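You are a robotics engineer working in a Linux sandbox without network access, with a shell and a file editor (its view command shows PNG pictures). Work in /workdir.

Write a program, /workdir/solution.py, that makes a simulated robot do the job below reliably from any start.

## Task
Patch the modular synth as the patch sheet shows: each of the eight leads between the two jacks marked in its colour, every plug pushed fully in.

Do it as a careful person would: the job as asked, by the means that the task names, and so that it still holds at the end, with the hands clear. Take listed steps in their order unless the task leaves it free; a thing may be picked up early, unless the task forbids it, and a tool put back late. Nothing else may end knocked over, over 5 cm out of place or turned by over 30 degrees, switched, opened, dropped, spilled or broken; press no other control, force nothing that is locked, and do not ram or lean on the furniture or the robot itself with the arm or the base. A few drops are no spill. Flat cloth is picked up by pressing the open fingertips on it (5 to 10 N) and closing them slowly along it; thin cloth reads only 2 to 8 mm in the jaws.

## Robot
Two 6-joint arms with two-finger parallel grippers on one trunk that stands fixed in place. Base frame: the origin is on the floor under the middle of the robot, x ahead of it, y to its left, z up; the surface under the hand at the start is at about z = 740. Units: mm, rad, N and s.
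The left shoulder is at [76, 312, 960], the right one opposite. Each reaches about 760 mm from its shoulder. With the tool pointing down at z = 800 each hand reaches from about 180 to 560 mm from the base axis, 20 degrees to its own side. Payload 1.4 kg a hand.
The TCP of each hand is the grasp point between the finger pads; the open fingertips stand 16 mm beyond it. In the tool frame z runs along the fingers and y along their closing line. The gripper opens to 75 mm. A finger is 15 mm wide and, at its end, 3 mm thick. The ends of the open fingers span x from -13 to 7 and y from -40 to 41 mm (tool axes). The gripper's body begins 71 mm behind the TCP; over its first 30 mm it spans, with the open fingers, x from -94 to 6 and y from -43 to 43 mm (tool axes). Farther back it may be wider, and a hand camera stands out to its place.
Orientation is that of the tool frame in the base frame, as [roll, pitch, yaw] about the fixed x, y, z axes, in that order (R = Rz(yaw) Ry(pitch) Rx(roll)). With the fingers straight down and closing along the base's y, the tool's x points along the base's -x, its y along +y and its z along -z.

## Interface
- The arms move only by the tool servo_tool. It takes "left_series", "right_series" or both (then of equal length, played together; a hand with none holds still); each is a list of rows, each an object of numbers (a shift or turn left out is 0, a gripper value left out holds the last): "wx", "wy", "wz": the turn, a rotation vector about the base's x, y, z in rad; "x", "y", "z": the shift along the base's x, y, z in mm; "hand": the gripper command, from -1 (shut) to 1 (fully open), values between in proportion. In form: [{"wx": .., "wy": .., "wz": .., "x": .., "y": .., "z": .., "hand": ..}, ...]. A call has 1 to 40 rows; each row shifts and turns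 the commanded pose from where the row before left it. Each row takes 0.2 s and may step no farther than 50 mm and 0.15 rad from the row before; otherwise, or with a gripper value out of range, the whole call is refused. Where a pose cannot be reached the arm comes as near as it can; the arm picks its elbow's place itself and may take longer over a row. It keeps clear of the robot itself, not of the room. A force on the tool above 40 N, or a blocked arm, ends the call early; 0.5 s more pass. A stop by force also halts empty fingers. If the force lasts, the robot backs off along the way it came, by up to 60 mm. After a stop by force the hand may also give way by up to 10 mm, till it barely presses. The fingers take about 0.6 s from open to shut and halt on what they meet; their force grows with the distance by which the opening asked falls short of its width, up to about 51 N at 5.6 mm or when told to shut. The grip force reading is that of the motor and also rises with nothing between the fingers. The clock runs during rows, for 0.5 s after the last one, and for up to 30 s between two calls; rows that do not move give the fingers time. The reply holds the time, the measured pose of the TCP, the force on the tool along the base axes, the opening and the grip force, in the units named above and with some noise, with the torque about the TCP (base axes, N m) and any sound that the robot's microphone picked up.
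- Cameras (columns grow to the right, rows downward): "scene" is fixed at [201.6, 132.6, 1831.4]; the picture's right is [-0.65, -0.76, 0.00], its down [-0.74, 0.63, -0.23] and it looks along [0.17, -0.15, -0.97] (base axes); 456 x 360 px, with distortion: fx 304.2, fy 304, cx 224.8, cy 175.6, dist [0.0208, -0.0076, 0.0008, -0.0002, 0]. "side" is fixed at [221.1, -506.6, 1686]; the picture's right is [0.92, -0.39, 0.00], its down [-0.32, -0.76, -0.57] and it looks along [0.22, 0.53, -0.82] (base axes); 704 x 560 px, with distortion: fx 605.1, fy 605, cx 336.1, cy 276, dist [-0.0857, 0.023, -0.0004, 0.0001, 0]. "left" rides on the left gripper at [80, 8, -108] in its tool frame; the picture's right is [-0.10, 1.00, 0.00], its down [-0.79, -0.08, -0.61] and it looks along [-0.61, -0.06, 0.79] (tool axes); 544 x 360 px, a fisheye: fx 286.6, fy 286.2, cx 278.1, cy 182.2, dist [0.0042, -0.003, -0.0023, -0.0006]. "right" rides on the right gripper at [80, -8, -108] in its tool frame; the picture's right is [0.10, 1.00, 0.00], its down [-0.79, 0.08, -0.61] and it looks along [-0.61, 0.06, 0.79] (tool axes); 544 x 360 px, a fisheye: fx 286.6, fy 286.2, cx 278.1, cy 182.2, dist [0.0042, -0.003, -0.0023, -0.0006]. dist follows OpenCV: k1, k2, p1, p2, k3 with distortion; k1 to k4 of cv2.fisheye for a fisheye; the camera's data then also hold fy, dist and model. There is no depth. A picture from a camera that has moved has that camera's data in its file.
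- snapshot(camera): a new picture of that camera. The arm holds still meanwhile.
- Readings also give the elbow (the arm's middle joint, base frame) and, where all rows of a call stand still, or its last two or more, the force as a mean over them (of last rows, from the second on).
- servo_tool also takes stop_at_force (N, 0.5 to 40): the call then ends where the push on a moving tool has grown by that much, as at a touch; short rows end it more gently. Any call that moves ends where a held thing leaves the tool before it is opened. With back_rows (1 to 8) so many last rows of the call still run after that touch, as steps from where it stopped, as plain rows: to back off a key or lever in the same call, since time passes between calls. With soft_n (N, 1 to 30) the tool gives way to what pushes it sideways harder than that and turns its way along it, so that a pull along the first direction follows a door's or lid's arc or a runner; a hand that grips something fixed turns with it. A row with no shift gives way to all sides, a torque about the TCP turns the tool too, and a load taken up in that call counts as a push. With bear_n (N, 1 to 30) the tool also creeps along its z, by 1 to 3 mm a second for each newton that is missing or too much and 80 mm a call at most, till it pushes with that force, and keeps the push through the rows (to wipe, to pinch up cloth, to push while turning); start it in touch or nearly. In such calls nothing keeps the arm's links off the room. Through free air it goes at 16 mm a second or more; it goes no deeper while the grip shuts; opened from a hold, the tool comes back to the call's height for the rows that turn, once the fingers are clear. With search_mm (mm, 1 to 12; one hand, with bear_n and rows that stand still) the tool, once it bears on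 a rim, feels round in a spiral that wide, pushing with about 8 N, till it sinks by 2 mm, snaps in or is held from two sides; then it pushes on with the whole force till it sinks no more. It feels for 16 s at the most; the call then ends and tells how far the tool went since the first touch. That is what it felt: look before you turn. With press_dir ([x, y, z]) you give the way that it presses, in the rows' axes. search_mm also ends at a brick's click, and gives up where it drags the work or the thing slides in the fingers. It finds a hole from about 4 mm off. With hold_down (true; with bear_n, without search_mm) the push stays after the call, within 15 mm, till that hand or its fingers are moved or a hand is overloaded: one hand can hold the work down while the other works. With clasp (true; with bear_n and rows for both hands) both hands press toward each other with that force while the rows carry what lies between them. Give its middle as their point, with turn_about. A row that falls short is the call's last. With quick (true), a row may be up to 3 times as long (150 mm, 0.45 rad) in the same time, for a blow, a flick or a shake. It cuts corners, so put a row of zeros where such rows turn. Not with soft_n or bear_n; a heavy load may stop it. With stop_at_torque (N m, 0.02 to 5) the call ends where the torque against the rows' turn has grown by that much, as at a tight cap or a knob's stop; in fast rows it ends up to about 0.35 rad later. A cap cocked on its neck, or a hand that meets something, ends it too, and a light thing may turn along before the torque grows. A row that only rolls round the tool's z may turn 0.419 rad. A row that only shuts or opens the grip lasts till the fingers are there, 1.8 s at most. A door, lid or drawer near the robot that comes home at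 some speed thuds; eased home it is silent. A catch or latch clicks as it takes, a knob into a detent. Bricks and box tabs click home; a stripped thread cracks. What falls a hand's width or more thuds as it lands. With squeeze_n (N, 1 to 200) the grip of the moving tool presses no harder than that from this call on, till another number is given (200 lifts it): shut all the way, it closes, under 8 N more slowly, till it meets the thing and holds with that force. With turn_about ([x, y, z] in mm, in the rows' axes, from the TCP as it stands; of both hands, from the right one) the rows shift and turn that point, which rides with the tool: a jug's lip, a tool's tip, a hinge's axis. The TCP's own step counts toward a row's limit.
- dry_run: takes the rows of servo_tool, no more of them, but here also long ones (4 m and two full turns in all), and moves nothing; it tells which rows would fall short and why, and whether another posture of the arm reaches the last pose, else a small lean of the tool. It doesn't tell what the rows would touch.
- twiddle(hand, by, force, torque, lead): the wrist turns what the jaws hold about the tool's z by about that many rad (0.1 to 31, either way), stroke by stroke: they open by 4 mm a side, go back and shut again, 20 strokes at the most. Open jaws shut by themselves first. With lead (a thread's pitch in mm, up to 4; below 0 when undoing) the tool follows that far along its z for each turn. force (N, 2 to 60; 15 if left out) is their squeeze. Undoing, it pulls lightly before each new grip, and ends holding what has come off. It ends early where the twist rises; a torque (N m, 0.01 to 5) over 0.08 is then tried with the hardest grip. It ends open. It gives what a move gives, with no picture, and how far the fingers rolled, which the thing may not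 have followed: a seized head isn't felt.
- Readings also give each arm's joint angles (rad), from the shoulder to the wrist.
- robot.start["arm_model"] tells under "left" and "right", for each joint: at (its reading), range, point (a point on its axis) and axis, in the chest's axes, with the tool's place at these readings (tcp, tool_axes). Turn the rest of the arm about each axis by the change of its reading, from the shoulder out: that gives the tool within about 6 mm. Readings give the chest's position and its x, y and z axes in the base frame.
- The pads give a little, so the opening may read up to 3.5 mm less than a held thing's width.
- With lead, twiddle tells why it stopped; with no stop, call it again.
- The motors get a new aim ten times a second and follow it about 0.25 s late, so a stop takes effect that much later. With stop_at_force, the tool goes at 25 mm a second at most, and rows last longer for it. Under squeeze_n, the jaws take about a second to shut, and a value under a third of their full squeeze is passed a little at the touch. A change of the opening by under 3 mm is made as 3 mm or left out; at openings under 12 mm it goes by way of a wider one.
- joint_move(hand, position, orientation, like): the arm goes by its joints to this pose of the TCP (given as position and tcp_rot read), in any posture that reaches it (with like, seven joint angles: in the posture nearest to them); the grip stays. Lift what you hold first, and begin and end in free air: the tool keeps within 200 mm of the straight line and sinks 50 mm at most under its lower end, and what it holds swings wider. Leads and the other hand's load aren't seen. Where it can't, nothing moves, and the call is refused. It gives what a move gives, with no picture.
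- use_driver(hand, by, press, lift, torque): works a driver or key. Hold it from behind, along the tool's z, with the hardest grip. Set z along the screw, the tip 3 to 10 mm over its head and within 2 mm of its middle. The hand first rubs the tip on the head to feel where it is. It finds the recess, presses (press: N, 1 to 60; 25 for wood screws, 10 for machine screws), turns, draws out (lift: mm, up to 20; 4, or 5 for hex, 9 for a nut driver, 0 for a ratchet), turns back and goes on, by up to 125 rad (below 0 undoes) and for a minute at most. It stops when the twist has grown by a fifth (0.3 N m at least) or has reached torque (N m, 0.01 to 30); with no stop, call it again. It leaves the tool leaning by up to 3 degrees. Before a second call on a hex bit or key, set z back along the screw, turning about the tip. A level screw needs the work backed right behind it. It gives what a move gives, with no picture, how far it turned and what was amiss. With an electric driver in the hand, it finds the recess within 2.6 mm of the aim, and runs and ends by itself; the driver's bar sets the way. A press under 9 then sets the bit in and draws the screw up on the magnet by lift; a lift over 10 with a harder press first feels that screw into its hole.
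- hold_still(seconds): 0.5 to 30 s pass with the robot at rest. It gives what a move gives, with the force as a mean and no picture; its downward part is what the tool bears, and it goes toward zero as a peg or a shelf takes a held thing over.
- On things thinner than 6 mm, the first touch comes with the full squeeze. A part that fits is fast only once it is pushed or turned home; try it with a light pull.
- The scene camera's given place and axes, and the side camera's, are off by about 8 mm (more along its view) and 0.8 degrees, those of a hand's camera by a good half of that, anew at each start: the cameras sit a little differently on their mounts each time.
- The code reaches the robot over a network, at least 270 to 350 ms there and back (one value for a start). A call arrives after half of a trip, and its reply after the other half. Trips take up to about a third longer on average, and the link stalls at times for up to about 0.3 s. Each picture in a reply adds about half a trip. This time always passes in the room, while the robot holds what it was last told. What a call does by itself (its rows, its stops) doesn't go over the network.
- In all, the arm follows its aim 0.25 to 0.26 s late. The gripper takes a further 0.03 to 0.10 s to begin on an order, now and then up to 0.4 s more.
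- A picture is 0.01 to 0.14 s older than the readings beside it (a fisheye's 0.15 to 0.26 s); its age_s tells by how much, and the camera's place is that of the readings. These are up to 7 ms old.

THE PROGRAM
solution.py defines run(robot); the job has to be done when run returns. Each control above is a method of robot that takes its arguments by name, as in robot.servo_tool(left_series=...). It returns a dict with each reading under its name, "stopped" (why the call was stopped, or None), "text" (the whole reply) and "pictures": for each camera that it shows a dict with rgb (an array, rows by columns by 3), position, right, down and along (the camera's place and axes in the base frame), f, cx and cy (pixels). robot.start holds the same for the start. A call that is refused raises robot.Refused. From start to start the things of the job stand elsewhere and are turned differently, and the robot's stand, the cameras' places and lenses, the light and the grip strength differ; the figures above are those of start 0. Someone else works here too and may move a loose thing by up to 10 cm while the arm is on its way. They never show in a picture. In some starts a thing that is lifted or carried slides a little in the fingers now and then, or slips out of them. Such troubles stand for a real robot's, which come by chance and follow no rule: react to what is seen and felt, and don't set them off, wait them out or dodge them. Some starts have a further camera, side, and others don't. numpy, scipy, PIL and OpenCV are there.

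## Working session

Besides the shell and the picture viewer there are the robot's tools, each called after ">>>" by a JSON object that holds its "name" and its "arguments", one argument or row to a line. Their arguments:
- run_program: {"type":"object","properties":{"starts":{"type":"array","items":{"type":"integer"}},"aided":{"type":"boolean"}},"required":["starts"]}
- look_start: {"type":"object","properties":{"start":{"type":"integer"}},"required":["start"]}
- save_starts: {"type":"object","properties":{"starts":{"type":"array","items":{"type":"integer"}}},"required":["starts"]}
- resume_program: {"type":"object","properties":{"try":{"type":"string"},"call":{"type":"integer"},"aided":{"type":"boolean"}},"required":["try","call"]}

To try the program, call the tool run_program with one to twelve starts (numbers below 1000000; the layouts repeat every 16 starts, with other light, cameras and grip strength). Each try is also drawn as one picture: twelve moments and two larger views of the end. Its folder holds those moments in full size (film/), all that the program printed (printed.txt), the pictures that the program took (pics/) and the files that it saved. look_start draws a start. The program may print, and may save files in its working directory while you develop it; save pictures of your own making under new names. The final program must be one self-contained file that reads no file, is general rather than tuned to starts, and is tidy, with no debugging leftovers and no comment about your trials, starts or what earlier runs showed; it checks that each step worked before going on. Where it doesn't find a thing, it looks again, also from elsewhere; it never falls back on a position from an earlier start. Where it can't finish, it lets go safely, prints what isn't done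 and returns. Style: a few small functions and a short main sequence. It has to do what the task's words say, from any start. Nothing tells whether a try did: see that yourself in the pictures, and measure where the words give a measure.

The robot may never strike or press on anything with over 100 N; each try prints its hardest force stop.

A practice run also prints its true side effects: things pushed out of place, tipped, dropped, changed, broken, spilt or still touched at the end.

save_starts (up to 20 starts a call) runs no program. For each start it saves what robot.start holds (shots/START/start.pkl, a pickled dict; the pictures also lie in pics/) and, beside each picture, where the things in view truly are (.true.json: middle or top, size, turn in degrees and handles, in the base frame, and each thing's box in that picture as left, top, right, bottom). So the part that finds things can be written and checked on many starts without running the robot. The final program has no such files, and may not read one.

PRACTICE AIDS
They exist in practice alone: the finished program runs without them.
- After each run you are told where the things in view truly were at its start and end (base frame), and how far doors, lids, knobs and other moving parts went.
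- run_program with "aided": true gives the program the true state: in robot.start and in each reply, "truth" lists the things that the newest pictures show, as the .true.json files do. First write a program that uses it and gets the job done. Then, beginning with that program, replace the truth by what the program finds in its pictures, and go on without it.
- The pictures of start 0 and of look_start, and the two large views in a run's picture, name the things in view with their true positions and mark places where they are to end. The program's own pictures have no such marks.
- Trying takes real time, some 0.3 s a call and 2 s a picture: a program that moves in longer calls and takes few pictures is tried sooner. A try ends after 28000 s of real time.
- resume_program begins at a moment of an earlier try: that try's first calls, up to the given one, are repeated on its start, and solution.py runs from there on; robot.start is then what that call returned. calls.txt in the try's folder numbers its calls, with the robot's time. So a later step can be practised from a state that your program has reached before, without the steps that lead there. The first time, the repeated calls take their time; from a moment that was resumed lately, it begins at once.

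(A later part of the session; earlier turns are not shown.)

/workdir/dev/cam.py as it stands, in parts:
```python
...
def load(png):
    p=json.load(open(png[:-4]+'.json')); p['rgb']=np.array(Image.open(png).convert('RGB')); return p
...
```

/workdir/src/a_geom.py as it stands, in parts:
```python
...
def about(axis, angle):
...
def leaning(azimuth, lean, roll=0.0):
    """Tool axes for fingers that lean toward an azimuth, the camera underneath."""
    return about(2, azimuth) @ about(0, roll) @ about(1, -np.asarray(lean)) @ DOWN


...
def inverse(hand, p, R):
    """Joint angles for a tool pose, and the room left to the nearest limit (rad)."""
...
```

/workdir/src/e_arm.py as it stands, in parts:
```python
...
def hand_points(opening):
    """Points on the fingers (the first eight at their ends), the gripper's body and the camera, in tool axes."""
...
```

View /workdir/v/b.png

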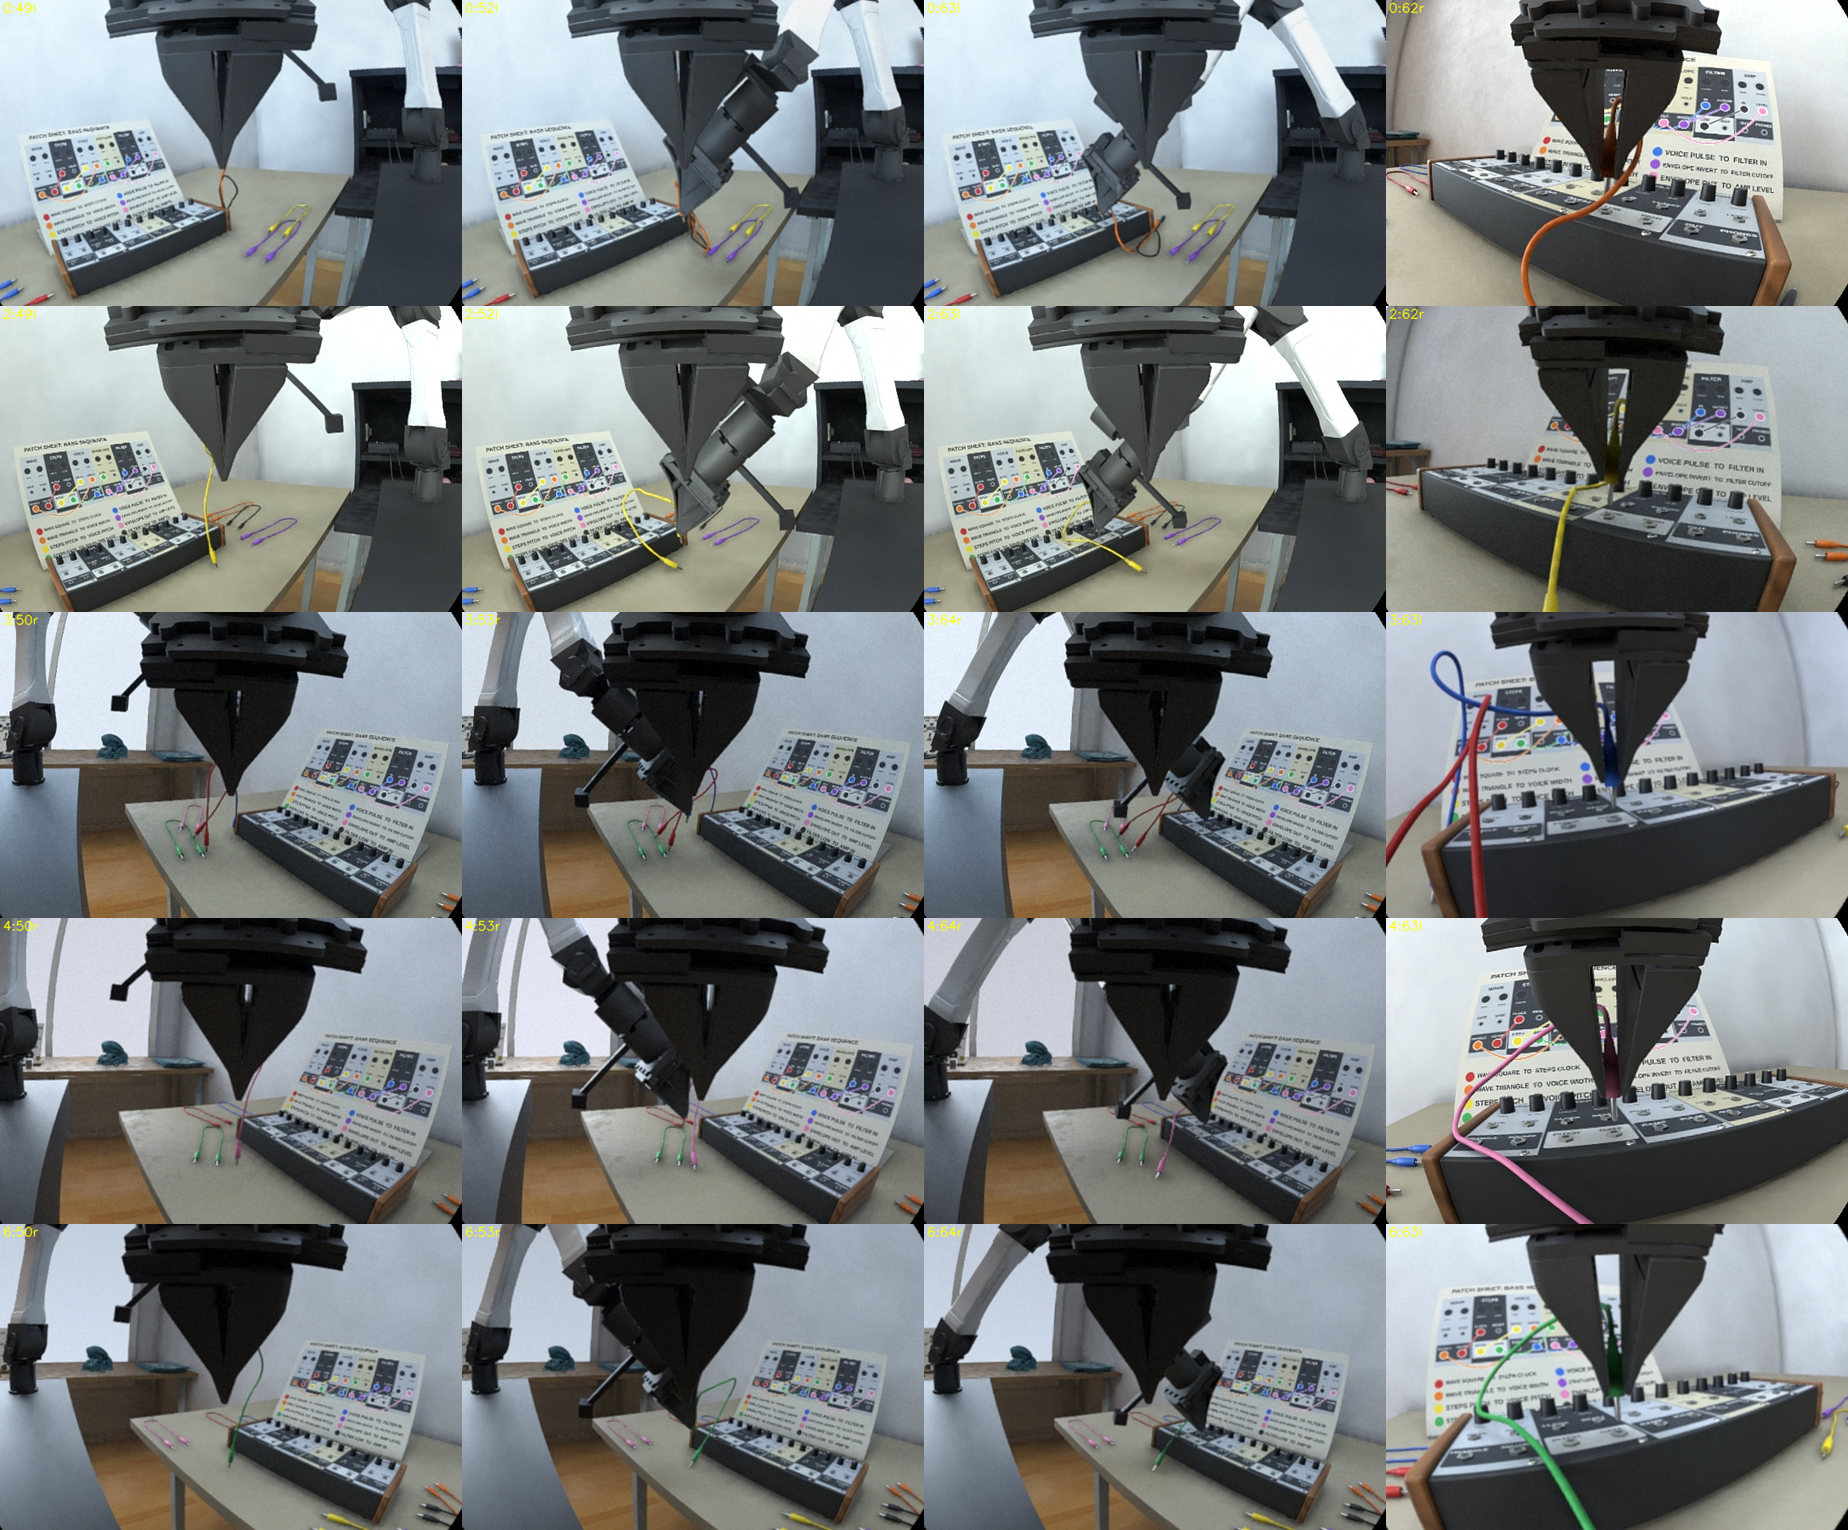

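```bash
cd /workdir/dev; cat > t23.py <<'E'
from lib import *
P=hand_points(10)
def reach(R,cl=4):
    X=P@R.T; low=X[:8,2].min(); 
    if X[48:,2].min()-low<cl: return 0
    tipc=R@[1,0,16]; r=np.arange(300,760,2.); p=np.c_[60+r,300+0*r,0*r]-tipc*[1,1,0]+[0,0,740-low]
    q,m=inverse('left',p,R); ok=m>.04
    return int(r[ok].max()) if ok.any() else 0
print('rows az, cols lean; level fingers')
leans=(-35,-20,0,20,30,40,45,50,55)
print('   ',leans)
for az in range(0,121,15): print(az,[max(reach(leaning(np.radians(az),np.radians(l),np.radians(r))) for r in(0,)) for l in leans],[max(reach(leaning(np.radians(az),np.radians(l),np.radians(r))) for r in(-12,12)) for l in leans])
print('rake: spin about tool z')
for spin in(0,30,60,90,110): print(spin,[reach(leaning(0,np.radians(l))@about(2,np.radians(spin))) for l in(40,50,55,60,65)])
E
python t23.py; python - <<'E'
import json,glob,numpy as np
for s in range(16):
    out=[]
    for c,sg in(('blue',1),('orange',-1)):
        for f in sorted(glob.glob(f'/workdir/shots/{s}/pics/*.true.json')):
            T=json.load(open(f))['things']; L=[t for t in T if t['name']==c+' synth lead']; P=sorted(t['centre'] for t in T if t['name']==c+' patch plug')
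            if L and len(P)==2:
                C=np.array(L[0]['corners']); d=np.hypot(C[:,0]-60,C[:,1]-300*sg); out.append(f"{c} plug {np.hypot(P[0][0]-60,P[0][1]-300*sg):.0f} corners {np.sort(d).round()}"); break
    print(s,out)
E
```

```text
rows az, cols lean; level fingers
    (-35, -20, 0, 20, 30, 40, 45, 50, 55)
0 [316, 396, 484, 576, 620, 662, 680, 0, 0] [312, 392, 482, 574, 618, 660, 680, 0, 0]
15 [320, 400, 486, 574, 616, 656, 676, 0, 0] [326, 408, 496, 586, 630, 670, 688, 0, 0]
30 [336, 412, 490, 570, 608, 644, 660, 0, 0] [352, 432, 514, 596, 634, 668, 684, 0, 0]
45 [364, 430, 498, 562, 592, 620, 634, 0, 0] [390, 458, 532, 600, 630, 658, 668, 0, 0]
60 [402, 454, 506, 552, 572, 590, 598, 0, 0] [438, 490, 550, 600, 620, 636, 642, 0, 0]
75 [450, 482, 516, 540, 548, 552, 554, 0, 0] [486, 526, 568, 594, 602, 604, 604, 0, 0]
90 [498, 516, 528, 528, 524, 514, 508, 0, 0] [538, 564, 582, 582, 576, 566, 558, 0, 0]
105 [550, 550, 540, 516, 500, 0, 0, 0, 0] [594, 600, 592, 568, 548, 0, 0, 0, 0]
120 [602, 586, 538, 0, 0, 0, 0, 0, 0] [642, 630, 502, 0, 0, 0, 0, 0, 0]
rake: spin about tool z
0 [662, 0, 0, 0, 0]
30 [666, 0, 0, 0, 0]
60 [678, 710, 724, 0, 0]
90 [694, 724, 736, 744, 0]
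110 [706, 732, 0, 0, 0]
0 ['blue plug 528 corners [509. 521. 542. 560.]', 'orange plug 535 corners [482. 510. 523. 558.]']
1 ['blue plug 531 corners [537. 576. 603. 628.]', 'orange plug 526 corners [512. 520. 541. 559.]']
2 ['blue plug 545 corners [554. 591. 631. 655.]', 'orange plug 525 corners [522. 522. 549. 559.]']
3 ['blue plug 525 corners [523. 533. 563. 567.]', 'orange plug 532 corners [527. 535. 565. 567.]']
4 ['blue plug 556 corners [560. 599. 605. 633.]', 'orange plug 587 corners [519. 550. 574. 608.]']
5 ['blue plug 530 corners [440. 466. 516. 533.]', 'orange plug 629 corners [611. 622. 642. 662.]']
6 ['blue plug 615 corners [590. 607. 621. 646.]', 'orange plug 580 corners [503. 535. 565. 597.]']
7 ['blue plug 617 corners [623. 661. 676. 703.]', 'orange plug 524 corners [517. 518. 547. 557.]']
8 ['blue plug 601 corners [523. 551. 589. 607.]', 'orange plug 576 corners [585. 622. 658. 681.]']
9 ['blue plug 570 corners [545. 562. 576. 600.]', 'orange plug 557 corners [552. 553. 580. 590.]']
10 ['blue plug 620 corners [631. 666. 711. 736.]', 'orange plug 650 corners [648. 662. 689. 692.]']
11 ['blue plug 588 corners [587. 604. 627. 634.]', 'orange plug 557 corners [543. 551. 574. 590.]']
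12 ['blue plug 657 corners [546. 571. 639. 666.]', 'orange plug 555 corners [556. 597. 598. 624.]']
13 ['blue plug 564 corners [573. 610. 643. 668.]', 'orange plug 544 corners [541. 555. 581. 584.]']
14 ['blue plug 596 corners [563. 588. 594. 626.]', 'orange plug 603 corners [609. 633. 678. 700.]']
15 ['blue plug 553 corners [562. 599. 638. 662.]', 'orange plug 548 corners [543. 548. 576. 583.]']
```

```bash
cd /workdir; ls; wc -l src/*.py dev/*; cat src/a_geom.py src/b_view.py src/c_panel.py
```

```text
dev
pics
runs
shots
solution.py
src
start0
v
      117 src/a_geom.py
      101 src/b_view.py
      164 src/c_panel.py
       94 src/d_plugs.py
      183 src/e_arm.py
       80 src/f_survey.py
       77 src/g_take.py
      543 dev/D15.pkl
       99 dev/P15.pkl
     5103 dev/S5.pkl
     5105 dev/S5b.pkl
        2 dev/TF.pkl
    26722 dev/V15.pkl
       72 dev/base.py
       39 dev/cam.py
       12 dev/e10.py
       13 dev/e11.py
       12 dev/e12.py
       19 dev/e13.py
       13 dev/e2.py
       20 dev/e3.py
       10 dev/e4.py
       14 dev/e5.py
       13 dev/e6.py
       20 dev/e7.py
       13 dev/e8.py
       13 dev/e9.py
       44 dev/hook.py
       25 dev/kin.py
       33 dev/lib.py
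        3 dev/mk.sh
       29 dev/mont.py
     3636 dev/panel.png
       18 dev/t1.py
       18 dev/t10.py
       25 dev/t11.py
       17 dev/t12.py
       14 dev/t13.py
       24 dev/t14.py
       11 dev/t15.py
       27 dev/t16.py
       14 dev/t17.py
       26 dev/t18.py
       23 dev/t19.py
       20 dev/t2.py
       17 dev/t20.py
       26 dev/t21.py
       18 dev/t22.py
       14 dev/t23.py
       46 dev/t3.py
       12 dev/t4.py
       18 dev/t5.py
       17 dev/t6.py
       12 dev/t7.py
       15 dev/t8.py
       23 dev/t9.py
       68 dev/trk.py
       15 dev/util.py
       25 dev/x1.py
    43006 total
import cv2
import numpy as np
from scipy.spatial.transform import Rotation

SIDE = {'left': 1.0, 'right': -1.0}
OTHER = {'left': 'right', 'right': 'left'}
UP = np.array([0.0, 0.0, 1.0])
TABLE = 740.0
PANEL = 792.5
RNG = np.random.default_rng(0)


# ---------------------------------------------------------------- geometry

def norm(v):
    return np.linalg.norm(v, axis=-1)


def unit(v):
    v = np.asarray(v, float)
    return v / np.maximum(norm(v), 1e-12)[..., None]


def turn(w):
    return Rotation.from_rotvec(w).as_matrix()


def rotvec(R):
    return Rotation.from_matrix(R).as_rotvec()


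def about(axis, angle):
    angle = np.asarray(angle, float)
    R = np.zeros(angle.shape + (3, 3))
    i, j = (axis + 1) % 3, (axis + 2) % 3
    R[..., axis, axis] = 1
    R[..., i, i] = R[..., j, j] = np.cos(angle)
    R[..., j, i] = np.sin(angle)
    R[..., i, j] = -np.sin(angle)
    return R


def heading(angle):
    return np.stack([np.cos(angle), np.sin(angle), 0 * np.asarray(angle)], -1)


def grid(*axes):
    return [a.ravel() for a in np.meshgrid(*axes, indexing='ij')]


def maximise(score, spread, rounds=7, count=300):
    """Cross-entropy search around zero; score takes one candidate in each row."""
    spread = np.asarray(spread, float)
    mean, cov = np.zeros(len(spread)), np.diag(spread ** 2)
    best = mean
    for i in range(rounds):
        x = np.vstack([best, RNG.multivariate_normal(mean, cov, count * (3 if i == 0 else 1))])
        value = score(x)
        top = np.argsort(-value)[:count // 10]
        best, mean = x[top[0]], x[top].mean(0)
        cov = 1.2 * np.cov(x[top].T) + np.diag(spread ** 2) * 1e-4
    return best, value[top[0]]


# ---------------------------------------------------------------- arm model

DOWN = np.diag([-1.0, 1.0, -1.0])
WRIST_TO_TCP = np.array([44.0, 0.0, 166.3])
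Q_LOW = np.array([-2.583, -1.535, 0.035, -1.535, 0.035, -2.059])
Q_HIGH = np.array([3.019, 2.059, 3.054, 1.535, 3.106, 2.059])


def leaning(azimuth, lean, roll=0.0):
    """Tool axes for fingers that lean toward an azimuth, the camera underneath."""
    return about(2, azimuth) @ about(0, roll) @ about(1, -np.asarray(lean)) @ DOWN


def forward(hand, q):
    """TCP, tool axes and the places of shoulder, elbow and both wrist joints."""
    s = SIDE[hand]
    R1 = about(2, -s * q[..., 0])
    R2 = R1 @ about(1, q[..., 1])
    R3 = R2 @ about(1, q[..., 2] - np.pi / 2)
    R4 = R3 @ about(1, q[..., 3] - np.pi / 2)
    R = R4 @ about(0, s * (q[..., 4] - np.pi / 2)) @ about(2, s * q[..., 5]) @ DOWN
    shoulder = np.array([60, 300 * s, 960.1]) + R1 @ [20, 0, 0]
    elbow = shoulder + R2 @ [0, 0, 264]
    pitch = elbow + R3 @ [245, 0, 60]
    wrist = pitch + R4 @ [0, 0, -74]
    return wrist + R @ WRIST_TO_TCP, R, np.stack([shoulder, elbow, pitch, wrist], -2)


def inverse(hand, p, R):
    """Joint angles for a tool pose, and the room left to the nearest limit (rad)."""
    s = SIDE[hand]
    w = p - R @ WRIST_TO_TCP - [60, 300 * s, 960.1]
    azimuth = np.arctan2(w[..., 1], w[..., 0])
    M = about(2, -azimuth) @ R @ DOWN
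    pitch = np.arctan2(M[..., 0, 2], M[..., 2, 2])
    yaw = -np.arcsin(np.clip(M[..., 1, 2], -1, 1))
    roll = np.arctan2(M[..., 1, 0], M[..., 1, 1])
    r = np.hypot(w[..., 0], w[..., 1]) - 20 + 74 * np.sin(pitch)
    z = w[..., 2] + 74 * np.cos(pitch)
    span, forearm = np.hypot(r, z), np.hypot(245, 60)
    upper = np.arctan2(r, z) - np.arccos(np.clip((span ** 2 + 264 ** 2 - forearm ** 2) / (528 * span), -1, 1))
    lower = np.arctan2(60, 245) - np.arctan2(z - 264 * np.cos(upper), r - 264 * np.sin(upper))
    q = np.stack([-s * azimuth, upper, lower - upper + np.pi / 2, pitch - lower + np.pi / 2,
                  s * yaw + np.pi / 2, s * roll], -1)
    return q, np.minimum(np.minimum(q - Q_LOW, Q_HIGH - q).min(-1), (264 + forearm - span) / 100)


def jacobian(hand, q, point):
    """Motion (mm, rad) of a point that rides on the tool, for each joint."""
    p, R, _ = forward(hand, q)
    ps, Rs, _ = forward(hand, q + 1e-5 * np.eye(6))
    return np.c_[ps + Rs @ (R.T @ (point - p)) - point, rotvec(Rs @ R.T)].T / 1e-5


# ---------------------------------------------------------------- pictures

def sample(image, uv):
    """Bilinear values at pixel positions of any shape; zero outside the image."""
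    flat = np.asarray(uv, np.float32).reshape(-1, 2)
    padded = np.zeros((-(-len(flat) // 512) * 512, 2), np.float32)
    padded[:len(flat)] = flat
    values = cv2.remap(image, padded.reshape(-1, 512, 2), None, cv2.INTER_LINEAR)
    return values.reshape((-1,) + image.shape[2:])[:len(flat)].reshape(uv.shape[:-1] + image.shape[2:])


class View:
    """A fisheye picture with the camera's place t and axes R."""

    def __init__(self, picture, t, R):
        self.rgb = picture['rgb'].astype(np.float32)
        self.focal = np.array([picture['f'], picture['fy']])
        self.centre = np.array([picture['cx'], picture['cy']])
        self.dist = np.r_[picture['dist'][::-1], 1.0]
        self.grey = np.log(self.rgb.mean(2) + 20)
        self.clear = np.ones(self.grey.shape, np.float32)
        self.t, self.R = t, R

    def pixel(self, X):
        r = np.hypot(X[..., 0], X[..., 1]) + 1e-9
        angle = np.arctan2(r, X[..., 2])
        return self.centre + self.focal * X[..., :2] * (angle * np.polyval(self.dist, angle ** 2) / r)[..., None]

    def project(self, X):
        return self.pixel((X - self.t) @ self.R)

    def ray(self, uv):
        xy = (np.asarray(uv, float) - self.centre) / self.focal
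        r = norm(xy) + 1e-9
        angle = r
        for _ in range(6):
            angle = r / np.polyval(self.dist, angle ** 2)
        return np.concatenate([xy * (np.sin(angle) / r)[..., None], np.cos(angle)[..., None]], -1) @ self.R.T

    def at_height(self, uv, z):
        ray = self.ray(uv)
        return self.t + ray * ((z - self.t[2]) / ray[..., 2])[..., None]


def fit_regions(view, X, tone, pivot, shift, lean):
    """Camera pose in which the points X best show their light (1) or dark (-1) tone."""
    image = np.dstack([cv2.GaussianBlur(view.grey, (0, 0), 1.2), view.clear])
    spread = np.array([lean] * 3 + [shift] * 3)

    def poses(x):
        D = turn(x[..., :3])
        return pivot + D @ (view.t - pivot) + x[..., 3:], D @ view.R

    def score(x):
        t, R = poses(x)
        values = sample(image, view.pixel((X - t[:, None]) @ R))
        return correlation(values[..., 0], tone, values[..., 1] > 0.99) - 0.004 * ((x / spread) ** 2).sum(1)

    best, value = maximise(score, spread)
    view.t, view.R = poses(best)
    return value


def correlation(values, tone, seen):
    count = np.maximum(seen.sum(-1, keepdims=True), 1)
    a = (values - (values * seen).sum(-1, keepdims=True) / count) * seen
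    b = (tone - (tone * seen).sum(-1, keepdims=True) / count) * seen
    return (a * b).sum(-1) / np.sqrt((a * a).sum(-1) * (b * b).sum(-1) + 1e-6) * np.minimum(count[..., 0] / 90, 1)


def fit_edges(view, X, along, lighter, shift=20.0, lean=0.1, reaches=(6, 4, 3, 2, 2)):
    """Refines the camera pose on known edges; gives the numbers of edge points met and in sight."""
    smooth = cv2.GaussianBlur(view.rgb.mean(2), (0, 0), 0.7)
    slope = np.dstack([cv2.Sobel(smooth, -1, 1, 0), cv2.Sobel(smooth, -1, 0, 1)]) / 8
    t0, R0 = view.t, view.R
    prior = np.diag([lean ** -2] * 3 + [shift ** -2] * 3)
    for reach in reaches:
        uv = view.project(X)
        normal = unit((view.project(X + along) - uv)[:, ::-1] * [1, -1])
        normal *= np.sign(((view.project(X + lighter) - uv) * normal).sum(1))[:, None]
        steps = np.arange(-reach - 1, reach + 1.1, 0.5)
        rise = (sample(slope, uv[:, None] + steps[:, None] * normal[:, None]) * normal[:, None]).sum(2)
        peak = rise[:, 1:-1].argmax(1) + 1
        a, b, c = (rise[np.arange(len(X)), peak + k] for k in (-1, 0, 1))
        goal = uv + normal * (steps[peak] + 0.25 * (a - c) / np.minimum(a - 2 * b + c, -1e-6))[:, None]
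        seen = sample(view.clear, uv) > 0.99
        found = seen & (b > 0.04 * (sample(smooth, goal) + 20)) & (b >= a) & (b >= c)
        for _ in range(4):
            Y = (X - view.t) @ view.R
            uv = view.pixel(Y)
            miss = ((goal - uv) * normal).sum(1)
            D = np.stack([((view.pixel(Y + 0.01 * e) - uv) * normal).sum(1) * 100 for e in np.eye(3)], 1)
            J = np.c_[np.cross(D, Y), -D @ view.R.T]
            weight = 4 * found / (1 + (4 * miss / reach) ** 2) ** 2
            view.information = J.T @ (J * weight[:, None]) + prior
            step = np.linalg.solve(view.information,
                                   J.T @ (weight * miss) + prior @ np.r_[rotvec(view.R.T @ R0), t0 - view.t])
            view.t, view.R = view.t + step[3:], view.R @ turn(step[:3])
    return (found & (np.abs(miss) < 0.8)).sum(), seen.sum()


# ---------------------------------------------------------------- the hand in its own camera

def nominal_mount(hand):
    s = SIDE[hand]
    R = np.array([[-0.0976 * s, -0.787, -0.6092], [0.9952, -0.0772 * s, -0.0597 * s], [0, -0.612, 0.7908]])
    return np.array([80, 8 * s, -108.0]), Rotation.from_matrix(R).as_matrix()


def fit_mount(hand, pictures):
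    """The camera's true place on the gripper, from the outline of the open fingers."""
    z = np.arange(14, -31, -2.0)
    outer = np.interp(-z, [-14, -10, -5, 0, 10, 20, 30], [40.1, 40.8, 41.7, 42.4, 44.4, 48.2, 52.45])
    back = np.interp(-z, [-14, -10, 0, 30], [-7, -11, -18.9, -36.9])
    edges = []
    for s in (1, -1):
        for line, lighter in ((np.c_[7 + 0 * z, s * outer, z], s), (np.c_[back, s * 37.5 + 0 * z, z], -s)):
            edges += [(*p, *a, 0, lighter, 0) for p, a in zip(line, unit(np.gradient(line, axis=0)))]
        edges += [(x, s * 37.5, 16, 1, 0, 0, 0, -s, 0.5) for x in (-3, 0, 3)]
        edges += [(7, s * 38.6, 16, 0, 1, 0, 0, 0, 1)] * 4
    X, along, lighter = np.split(np.array(edges), 3, axis=1)
    view = View(dict(pictures[0], rgb=np.max([p['rgb'] for p in pictures], axis=0)), *nominal_mount(hand))
    fit_regions(view, np.r_[X + 2 * lighter, X + 5 * lighter, X - 1.2 * lighter],
                np.repeat([1, 1, -1], len(X)), view.t, 7, 0.01)
    met, seen = fit_edges(view, X, along, lighter, 10, 0.01, (4, 3, 2, 2))
    return (view.t, view.R) if met > 0.6 * seen else None


def gripper_mask(view, opening):
    """Marks the pixels that the fingers and the gripper's body hide; the view is in tool axes."""
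    clear = np.zeros(view.grey.shape, np.float32)
    clear[3:300, 3:-3] = 1
    for s in (1, -1):
        outline = [(7, 16, 3), (-5, 16, 2), (7, 0, 6), (7, -20, 12), (-31, -20, 8), (7, -40, 23), (7, -62, 30),
                   (-60, -50, 20)]
        corners = np.array([(x, s * (opening / 2 + y), z) for x, z, thick in outline for y in (0, thick)])
        cv2.fillConvexPoly(clear, cv2.convexHull(view.project(corners).astype(np.int32)), 0)
    cv2.fillConvexPoly(clear, cv2.convexHull(view.project(np.array(
        [(x, y, z) for x in (8, -60) for y in (-55, 55) for z in (-58, -80)])).astype(np.int32)), 0)
    return cv2.erode(clear, np.ones((3, 3)))


# ---------------------------------------------------------------- the synth's panel

MODULE = 55.0
ROWS = (-44.6, -10.5)
DARK_MODULES = (1, 4)
NUT = 2.0


def module_tone(y):
    return np.where(np.isin((3 * MODULE - y) // MODULE, DARK_MODULES), -1.0, 1.0)


def panel_regions():
    """Points of the panel and of its black front wall, with their tone."""
    x, y = grid([-59, -51, -38, -33, -23, -18, -3, 6, 15, 51, 59], (np.arange(48) - 23.5) * MODULE / 8)
    tone = module_tone(y) * np.where((x > -54) & (x < -28), -1, 1)
    wall_y, wall_z = grid(np.arange(-154, 155, 14.0), [-4, -14, -30])
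    return (np.r_[np.c_[x, y, 0 * x], np.c_[0 * wall_y - 65, wall_y, wall_z]], np.r_[tone, -np.ones(len(wall_y))])


def panel_edges():
    """Points on the panel's edges, each with the edge's direction and its lighter side."""
    edges = []
    for y in np.add.outer((np.arange(6) - 2.5) * MODULE, np.arange(-21, 22, 6)).ravel():
        tone = module_tone(y)
        edges += [(-27.5, y, 0, 0, 1, 0, tone, 0, 0), (-54.7, y, 0, 0, 1, 0, -tone, 0, 0)]
        if tone > 0:
            edges.append((-63.05, y, 0, 0, 1, 0, 1, 0, 0))
    for y in MODULE * np.array([-3, -2, -1, 1, 2, 3]):
        lighter = np.sign(module_tone(y + 1) - module_tone(y - 1)) if abs(y) < 150 else -np.sign(y)
        edges += [(x, y, 0, 1, 0, 0, 0, lighter, 0) for x in np.r_[-61, -58, -23:61:5]]
    return np.split(np.array(edges, float), 3, axis=1)


def search_panel(view, xs, height, slope, scale):
    """Rough place and axes of the panel, or of its drawing, wherever it is in the picture."""
    X, tone = panel_regions()
    X, tone = scale * X[X[:, 2] == 0][::5], tone[X[:, 2] == 0][::5]
    image = np.dstack([cv2.GaussianBlur(view.grey, (0, 0), 2), view.clear])
    places = np.stack(grid(xs, np.arange(-330, 331, 9.0), [height]), 1)
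    found = []
    for yaw in np.radians(np.arange(-30, 31, 4)):
        axes = about(2, yaw) @ about(1, -slope)
        values = sample(image, view.project(places[:, None] + X @ axes.T))
        likeness = correlation(values[..., 0], tone, values[..., 1] > 0.99)
        found.append((likeness.max(), places[likeness.argmax()], axes))
    return max(found, key=lambda f: f[0])[1:]


def register(view, frame, shift, lean, scale=1.0):
    """Moves the view's camera to where the panel in that frame says it is; tells whether that worked."""
    place, axes = frame
    t0, R0 = view.t, view.R
    X, tone = panel_regions()
    used = (X[:, 2] == 0) | (scale == 1)
    points, along, lighter = panel_edges()
    if shift > 2:
        fit_regions(view, place + scale * X[used] @ axes.T, tone[used], view.t + 130 * view.R[:, 2], shift, lean)
    view.met, seen = fit_edges(view, place + scale * points @ axes.T, along @ axes.T, lighter @ axes.T, shift, lean)
    if view.met < max(30, 0.4 * seen):
        view.t, view.R, view.met = t0, R0, 0
    return view.met > 0


def locate_panel(view, xs, height, slope=0.0, scale=1.0):
    """The frame of the panel, or of its drawing, as this view's camera sees it; None if it doesn't."""
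    place, axes = search_panel(view, xs, height, slope, scale)
    t0, R0 = view.t, view.R
    register(view, (place, axes), 12, 0.05, scale)
    back, t = R0 @ view.R.T, view.t
    view.t, view.R = t0, R0
    return (t0 + back @ (place - t), back @ axes) if view.met > 120 else None


def jack_place(jack):
    row, column = jack
    return np.array([ROWS[row], (5.5 - column) * MODULE / 2, NUT])


# ---------------------------------------------------------------- colours and the patch sheet

CHROMA = {'red': (1.0, 0.55), 'orange': (0.52, 0.82), 'yellow': (0.05, 1.1), 'green': (-0.74, 0.14),
          'blue': (-0.42, -0.72), 'purple': (0.34, -0.52), 'pink': (0.46, -0.04)}
COLOURS = (*CHROMA, 'black')
SHEET_SLOPE, SHEET_SCALE = np.radians(60), 1.195


def chroma(rgb):
    r, g, b = np.moveaxis(np.log(rgb + 12), -1, 0)
    return np.stack([r - g, (r + g) / 2 - b], -1)


def likeness_to(colour, tint):
    """0 for no trace of the colour, 1 for its full strength."""
    aim = np.array(CHROMA[colour])
    along = tint @ unit(aim)
    across = np.abs(tint @ unit([aim[1], -aim[0]]))
    return along / norm(aim) * np.clip(2 - across / (0.07 + 0.16 * np.abs(along)), 0, 1)


def read_sheet(view, frame):
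    """The two jacks of each colour, as (row, column); None unless every mark is plain to see."""
    place, axes = frame
    jacks = [(row, column) for row in (0, 1) for column in range(12)]
    ring = heading(np.arange(12) * np.pi / 6)
    dots = SHEET_SCALE * np.array([jack_place(j) * [1, 1, 0] for j in jacks])[:, None]
    inner, middle, outer = (view.project(place + (dots + r * ring) @ axes.T) for r in (2.0, 3.8, 7.6))
    if sample(view.clear, outer).min() < 0.5:
        return None
    rim = np.median(sample(view.rgb, outer), 1)
    white = np.median(chroma(rim[np.argsort(-rim.sum(1))[:12]]), 0)
    tint = chroma(sample(view.rgb, inner).mean(1)) - white
    marks = {colour: likeness_to(colour, tint) for colour in CHROMA}
    marks['black'] = (np.median(sample(view.grey, outer), 1) - sample(view.grey, middle).mean(1)) * (norm(tint) < 0.3)
    patch = {}
    for colour, strength in marks.items():
        order = np.argsort(-strength)
        if strength[order[1]] < max(0.25, 1.4 * strength[order[2]]):
            return None
        patch[colour] = sorted(jacks[i] for i in order[:2])
    return patch if len({j for pair in patch.values() for j in pair}) == 2 * len(COLOURS) else None
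```

```bash
cd /workdir; cat src/d_plugs.py src/e_arm.py
```

```text
# ---------------------------------------------------------------- plugs in pictures

PIN = 14.0
MIDDLE = 24.0
UNKNOWN = 0.3


def colour_map(view, colour, synth):
    """How much each pixel looks like that lead; UNKNOWN where the background could not tell."""
    rgb = cv2.GaussianBlur(view.rgb, (0, 0), 0.6)
    if colour == 'black':
        light = rgb.mean(2)
        around = cv2.morphologyEx(light, cv2.MORPH_CLOSE, np.ones((27, 27)))
        like = np.clip((0.85 - light / (around + 1)) / 0.45, 0, 1) * (norm(chroma(rgb) - view.white) < 0.25)
    else:
        like = np.clip(1.4 * likeness_to(colour, chroma(rgb) - view.white) - 0.25, 0, 1)
    known = view.clear.copy()
    spans = {'black': [(-182, 182)], 'orange': [(-180, -166), (166, 180)]}
    for span in spans.get(colour, []):
        faces = np.stack(grid(np.linspace(-67, 67, 30), np.linspace(*span, 60), np.linspace(-48, 3, 12)), 1)
        hidden = np.zeros_like(known)
        uv = view.project(synth[0] + faces @ synth[1].T).astype(int)
        uv = uv[(uv >= 0).all(1) & (uv < known.shape[::-1]).all(1)]
        hidden[uv[:, 1], uv[:, 0]] = 1
        known *= 1 - cv2.morphologyEx(hidden, cv2.MORPH_CLOSE, np.ones((15, 15)))
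    return ((like - UNKNOWN) * known).astype(np.float32)


def plug_pattern():
    """Points around a plug's outline: length from the tip, offset to the side, weight, shift with the view."""
    parts = [([16, 20, 24, 28, 32], [-3.6, 3.6], 0.8, 0), ([15.2], [-3, 0, 3], 0.3, 1), ([39, 44, 50], [0], 0.3, 0),
             ([16, 20, 24, 28, 32], [-6.5, 6.5], -0.6, 0), ([12.6], [-3.2, 3.2], -0.3, 1),
             ([4, 9], [0], -0.2, 1), ([40, 45], [-5.2, 5.2], -0.3, -1)]
    return np.array([(s, t, w / len(ss) / len(ts), k) for ss, ts, w, k in parts for s in ss for t in ts]).T / [
        [1], [1], [1.4], [1]]


PATTERN = plug_pattern()


def plug_score(sights, middle, axis):
    """How well plugs with these middles and axes (toward the tip) fit the (view, colour map) pairs; at most 1."""
    length, aside, weight, shift = PATTERN
    total = 0
    for view, image in sights:
        ray = unit(middle - view.t)
        across = np.cross(axis, ray)
        bulge = 4 * np.abs((axis * ray).sum(-1)) / np.maximum(norm(across), 0.3)
        ahead = MIDDLE - length + shift * bulge[..., None]
        X = middle[..., None, :] + ahead[..., None] * axis[..., None, :] + aside[:, None] * unit(across)[..., None, :]
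        total = total + sample(image, view.project(X)) @ weight
    return total / len(sights)


def resting_height(axis):
    """Height of a plug's middle while the plug touches the table."""
    return TABLE + np.maximum(5 + 10 * np.abs(axis[..., 2]), 1.7 - 22.3 * axis[..., 2])


def refine_plug(sights, middle, axis, shift=2.0, lean=0.15):
    """The best fit near a guess. One view leaves the plug's height and slope as they are."""
    free = np.array([1, 1, len(sights) > 1])
    swing = [1, 1, 1] if len(sights) > 1 else [0, 0, 1]

    def plugs(x):
        return middle + free * x[..., :3], turn(swing * x[..., 3:]) @ axis

    best, value = maximise(lambda x: plug_score(sights, *plugs(x)), [shift] * 3 + [lean] * 3, 6, 120)
    return (*plugs(best), value)


def find_plugs(sights, allowed, heights=(TABLE + 5,), slopes=(0,)):
    """Plugs as (middle, axis, score), the best first; allowed tells where a middle may be."""
    view, image = sights[0]
    rows, columns = np.nonzero(cv2.blur(image, (3, 3)) > 0.25)
    middles = np.concatenate([view.at_height(np.c_[columns, rows], z) for z in heights])
    middles = middles[allowed(middles)]
    if len(middles) == 0:
        return []
    thick = sum(sample(cv2.GaussianBlur(m, (0, 0), 2.5), v.project(middles)) for v, m in sights)
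    middles = middles[np.argsort(-thick)[:4000]]
    middles = middles[np.sort(np.unique(middles // 2.5, axis=0, return_index=True)[1])[:500]]
    axes = np.concatenate([np.cos(s) * heading(np.linspace(0, 2 * np.pi, int(1 + 24 * np.cos(s)), False))
                           - np.sin(s) * UP for s in np.radians(slopes)])
    scores = np.stack([plug_score(sights, middles, axis + 0 * middles) for axis in axes], 1)
    plugs = []
    for _ in range(4):
        i, j = np.unravel_index(scores.argmax(), scores.shape)
        plug = refine_plug(sights, middles[i], axes[j])
        scores[norm(middles - plug[0]) < 11] = scores[i] = -1
        if plug[2] > 0.45 and all(norm(plug[0] - other[0]) > 9 for other in plugs):
            plugs.append(plug)
    return sorted(plugs, key=lambda plug: -plug[2])[:2]

# ---------------------------------------------------------------- moving an arm

STIFFNESS = np.array([300, 300, 400, 14, 14, 14]) * 1000.0


class Setback(Exception):
    """A step didn't work and has to be tried anew."""


class Arm:
    """An arm and its camera. Its poses are the readings, corrected by what the camera last saw of the panel."""

    def __init__(self, robot, hand):
        self.robot, self.hand, self.reading = robot, hand, robot.start
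        self.offset, self.mount, self.white = np.zeros(6), nominal_mount(hand), np.zeros(2)
        self.home = self.joints()
        self.snapped = False

    def read(self, name):
        return np.array(self.reading[f'{self.hand}_{name}'])

    def joints(self):
        R = Rotation.from_euler('xyz', self.read('tcp_rot')).as_matrix()
        return inverse(self.hand, self.read('position'), R)[0] + self.offset

    def pose(self):
        return forward(self.hand, self.joints())[:2]

    def radial(self, point):
        return np.arctan2(point[..., 1] - 300 * SIDE[self.hand], point[..., 0] - 60)

    def steps(self, path):
        p, R, _ = forward(self.hand, path - self.offset)
        return np.c_[np.diff(p, axis=0), rotvec(R[1:] @ R[:-1].transpose(0, 2, 1))]

    def follow(self, goals, step=35.0, opening=None, still=0, **options):
        """Moves through these joint angles; tells whether it got there without a stop."""
        path = [self.joints()]
        for goal in goals:
            steps = self.steps(np.linspace(path[-1], goal, 21))
            count = np.ceil(20 * max(norm(steps[:, :3]).max() / step, norm(steps[:, 3:]).max() / 0.13, 0.01))
            path += list(np.linspace(path[-1], goal, int(count) + 1)[1:])
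        rows = [dict(zip(('x', 'y', 'z', 'wx', 'wy', 'wz'), map(float, s)))
                for s in self.steps(np.array(path + [path[-1]] * still))]
        if opening is not None:
            rows[0]['hand'] = opening / 37.5 - 1
        return all(self.send(rows[i:i + 40], **options) for i in range(0, len(rows), 40))

    def send(self, rows, **options):
        self.reading = self.robot.servo_tool(**{self.hand + '_series': rows}, **options)
        self.snapped |= 'snap' in str(self.reading.get('heard'))
        return not self.reading['stopped']

    def solve(self, p, R):
        q, margin = inverse(self.hand, p, R)
        if margin < 0:
            raise Setback('a pose is out of reach')
        return q

    def move(self, p, R=None, **options):
        return self.follow([self.solve(p, self.pose()[1] if R is None else R)], **options)

    def shift(self, by, **options):
        return self.move(self.pose()[0] + by, **options)

    def grip(self, opening):
        self.send([{'hand': opening / 37.5 - 1}])
        return float(self.read('opening'))

    def yielding(self, point, force):
        """The joint angles by which a command has to lead the arm to push with that force at a point."""
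        return jacobian(self.hand, self.joints(), point)[:3].T @ force / STIFFNESS

    def picture(self):
        """A new view, placed by the arm's pose."""
        view = View(self.robot.snapshot(camera=self.hand)['pictures'][self.hand], *self.mount)
        view.clear, view.white = gripper_mask(view, float(self.read('opening'))), self.white
        p, R = self.pose()
        view.t, view.R, view.joints = p + R @ view.t, R @ view.R, self.joints() - self.offset
        return view

    def tool_of(self, view):
        R = view.R @ self.mount[1].T
        return view.t - R @ self.mount[0], R

    def trust(self, view):
        self.offset = inverse(self.hand, *self.tool_of(view))[0] - view.joints


# ---------------------------------------------------------------- the bench and the room it leaves

def hand_points(opening):
    """Points on the fingers (the first eight at their ends), the gripper's body and the camera, in tool axes."""
    z = np.array([16, 10, 4, -3, -11, -20, -30, -40, -52, -64.0])
    back = np.interp(-z, [-16, 0, 30, 64], [-4.5, -19, -37, -64])
    thick = np.interp(-z, [-16, 0, 20, 40, 64], [3, 6, 12, 21, 28])
    fingers = [(x, s * (opening / 2 + y), zi) for zi, b, t in zip(z, back, thick)
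               for s in (1, -1) for x, y in ((7, 0), (7, t), (b, 0), (b, 0.7 * t))]
    body = np.stack(grid([6, -44, -94], [-45, 0, 45], [-71, -105, -140]), 1)
    camera = np.stack(grid([62, 98], [-26, 26], [-92, -128]), 1)
    return np.r_[fingers, body, camera]


def box_distance(X, low, high):
    beyond = np.maximum(np.subtract(low, X), X - high)
    return norm(np.maximum(beyond, 0)) + np.minimum(beyond.max(-1), 0)


class Bench:
    """What is known of the synth, the sheet and the leads."""

    def __init__(self, robot):
        self.arms = {hand: Arm(robot, hand) for hand in SIDE}
        self.synth = self.sheet = self.patch = None
        self.plugged, self.seen = {}, {}

    def place(self, X):
        return self.synth[0] + np.asarray(X) @ self.synth[1].T

    def local(self, X):
        return (X - self.synth[0]) @ self.synth[1]

    def jack(self, jack):
        return self.place(jack_place(jack))

    def room(self, X):
        """Distance to the synth with its knobs and plugs, and to the sheet."""
        Y = self.local(X)
        room = np.minimum(box_distance(Y, [-66, -176, -99], [66, 176, 1]),
                          box_distance(Y, [26, -160, 0], [43, 160, 17]))
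        for jack in self.plugged:
            foot = jack_place(jack)
            room = np.minimum(room, box_distance(Y, foot, foot + 28 * UP) - 5)
        if self.sheet:
            room = np.minimum(room, box_distance((X - self.sheet[0]) @ self.sheet[1], [-195, -220, -200], [125, 220, 0]))
        return room

    def clearance(self, arm, p, R, opening):
        """For tool poses: joint angles, room to the joints' limits, and the hand's distance from everything.

        The fingers' ends may touch the table."""
        q, margin = inverse(arm.hand, p, R)
        X = p[..., None, :] + hand_points(opening) @ np.swapaxes(R, -1, -2)
        links = forward(arm.hand, q)[2][..., 1:, :]
        gaps = [self.room(X), X[..., 48:, 2] - TABLE, np.minimum(self.room(links), links[..., 2] - TABLE) - 45]
        return q, margin, np.concatenate(gaps, -1).min(-1)

    def look(self, arm, shift=7.0, lean=0.02):
        """A view from the arm; where it shows the panel, that corrects the arm's pose."""
        view = arm.picture()
        if register(view, self.synth, shift, lean):
            arm.trust(view)
        return view


def raised(arm, q, height):
    """Joint angles that bring the hand's lowest point up to a height, drawing back where the reach ends."""
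    p, R, _ = forward(arm.hand, q)
    rise = max(0, height - (p + hand_points(20) @ R.T)[:, 2].min())
    back, part = grid(np.arange(0, 150, 10), [1, 0.75, 0.5, 0.25, 0])
    qs, margin = inverse(arm.hand, p + np.outer(part * rise, UP) - np.outer(back, heading(arm.radial(p))), R)
    return qs[np.argmin(back + 2 * rise * (1 - part) + 1e4 * (margin < 0.03))] if margin.max() >= 0.03 else q


def travel(bench, arm, goal, height=900.0, **options):
    """Goes up, across and down to the goal, the other arm out of the way."""
    other = bench.arms[OTHER[arm.hand]]
    if norm(other.joints() - other.home) > 0.35:
        other.follow([raised(other, other.joints(), 920), other.home])
    way = [raised(arm, q, height) for q in (arm.joints(), goal)]
    if not arm.follow(way + [goal], **options):
        raise Setback('the arm met something on its way')


def viewpoint(bench, arm, target, aside=0.0, distance=280.0, leans=range(-10, 66, 5)):
    """Joint angles from which the camera sees the target above the fingertips, as steeply as it can."""
    lean, swing, far = grid(np.radians(leans), np.radians(np.arange(-60, 61, 10)), distance * np.array([1, 1.2, 1.5]))
    R = leaning(arm.radial(target) + swing, lean)
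    p = target - (R @ arm.mount[1] @ unit([0, -0.27, 1])) * far[:, None] - R @ arm.mount[0]
    q, margin, gap = bench.clearance(arm, p, R, 10)
    cost = np.abs(lean - lean[0]) + 2 * np.abs(swing - aside) + 2 * far / distance
    return q[np.argmin(cost + 100 * ((margin < 0.1) | (gap < 45) | (p[:, 2] < 850)))]
```

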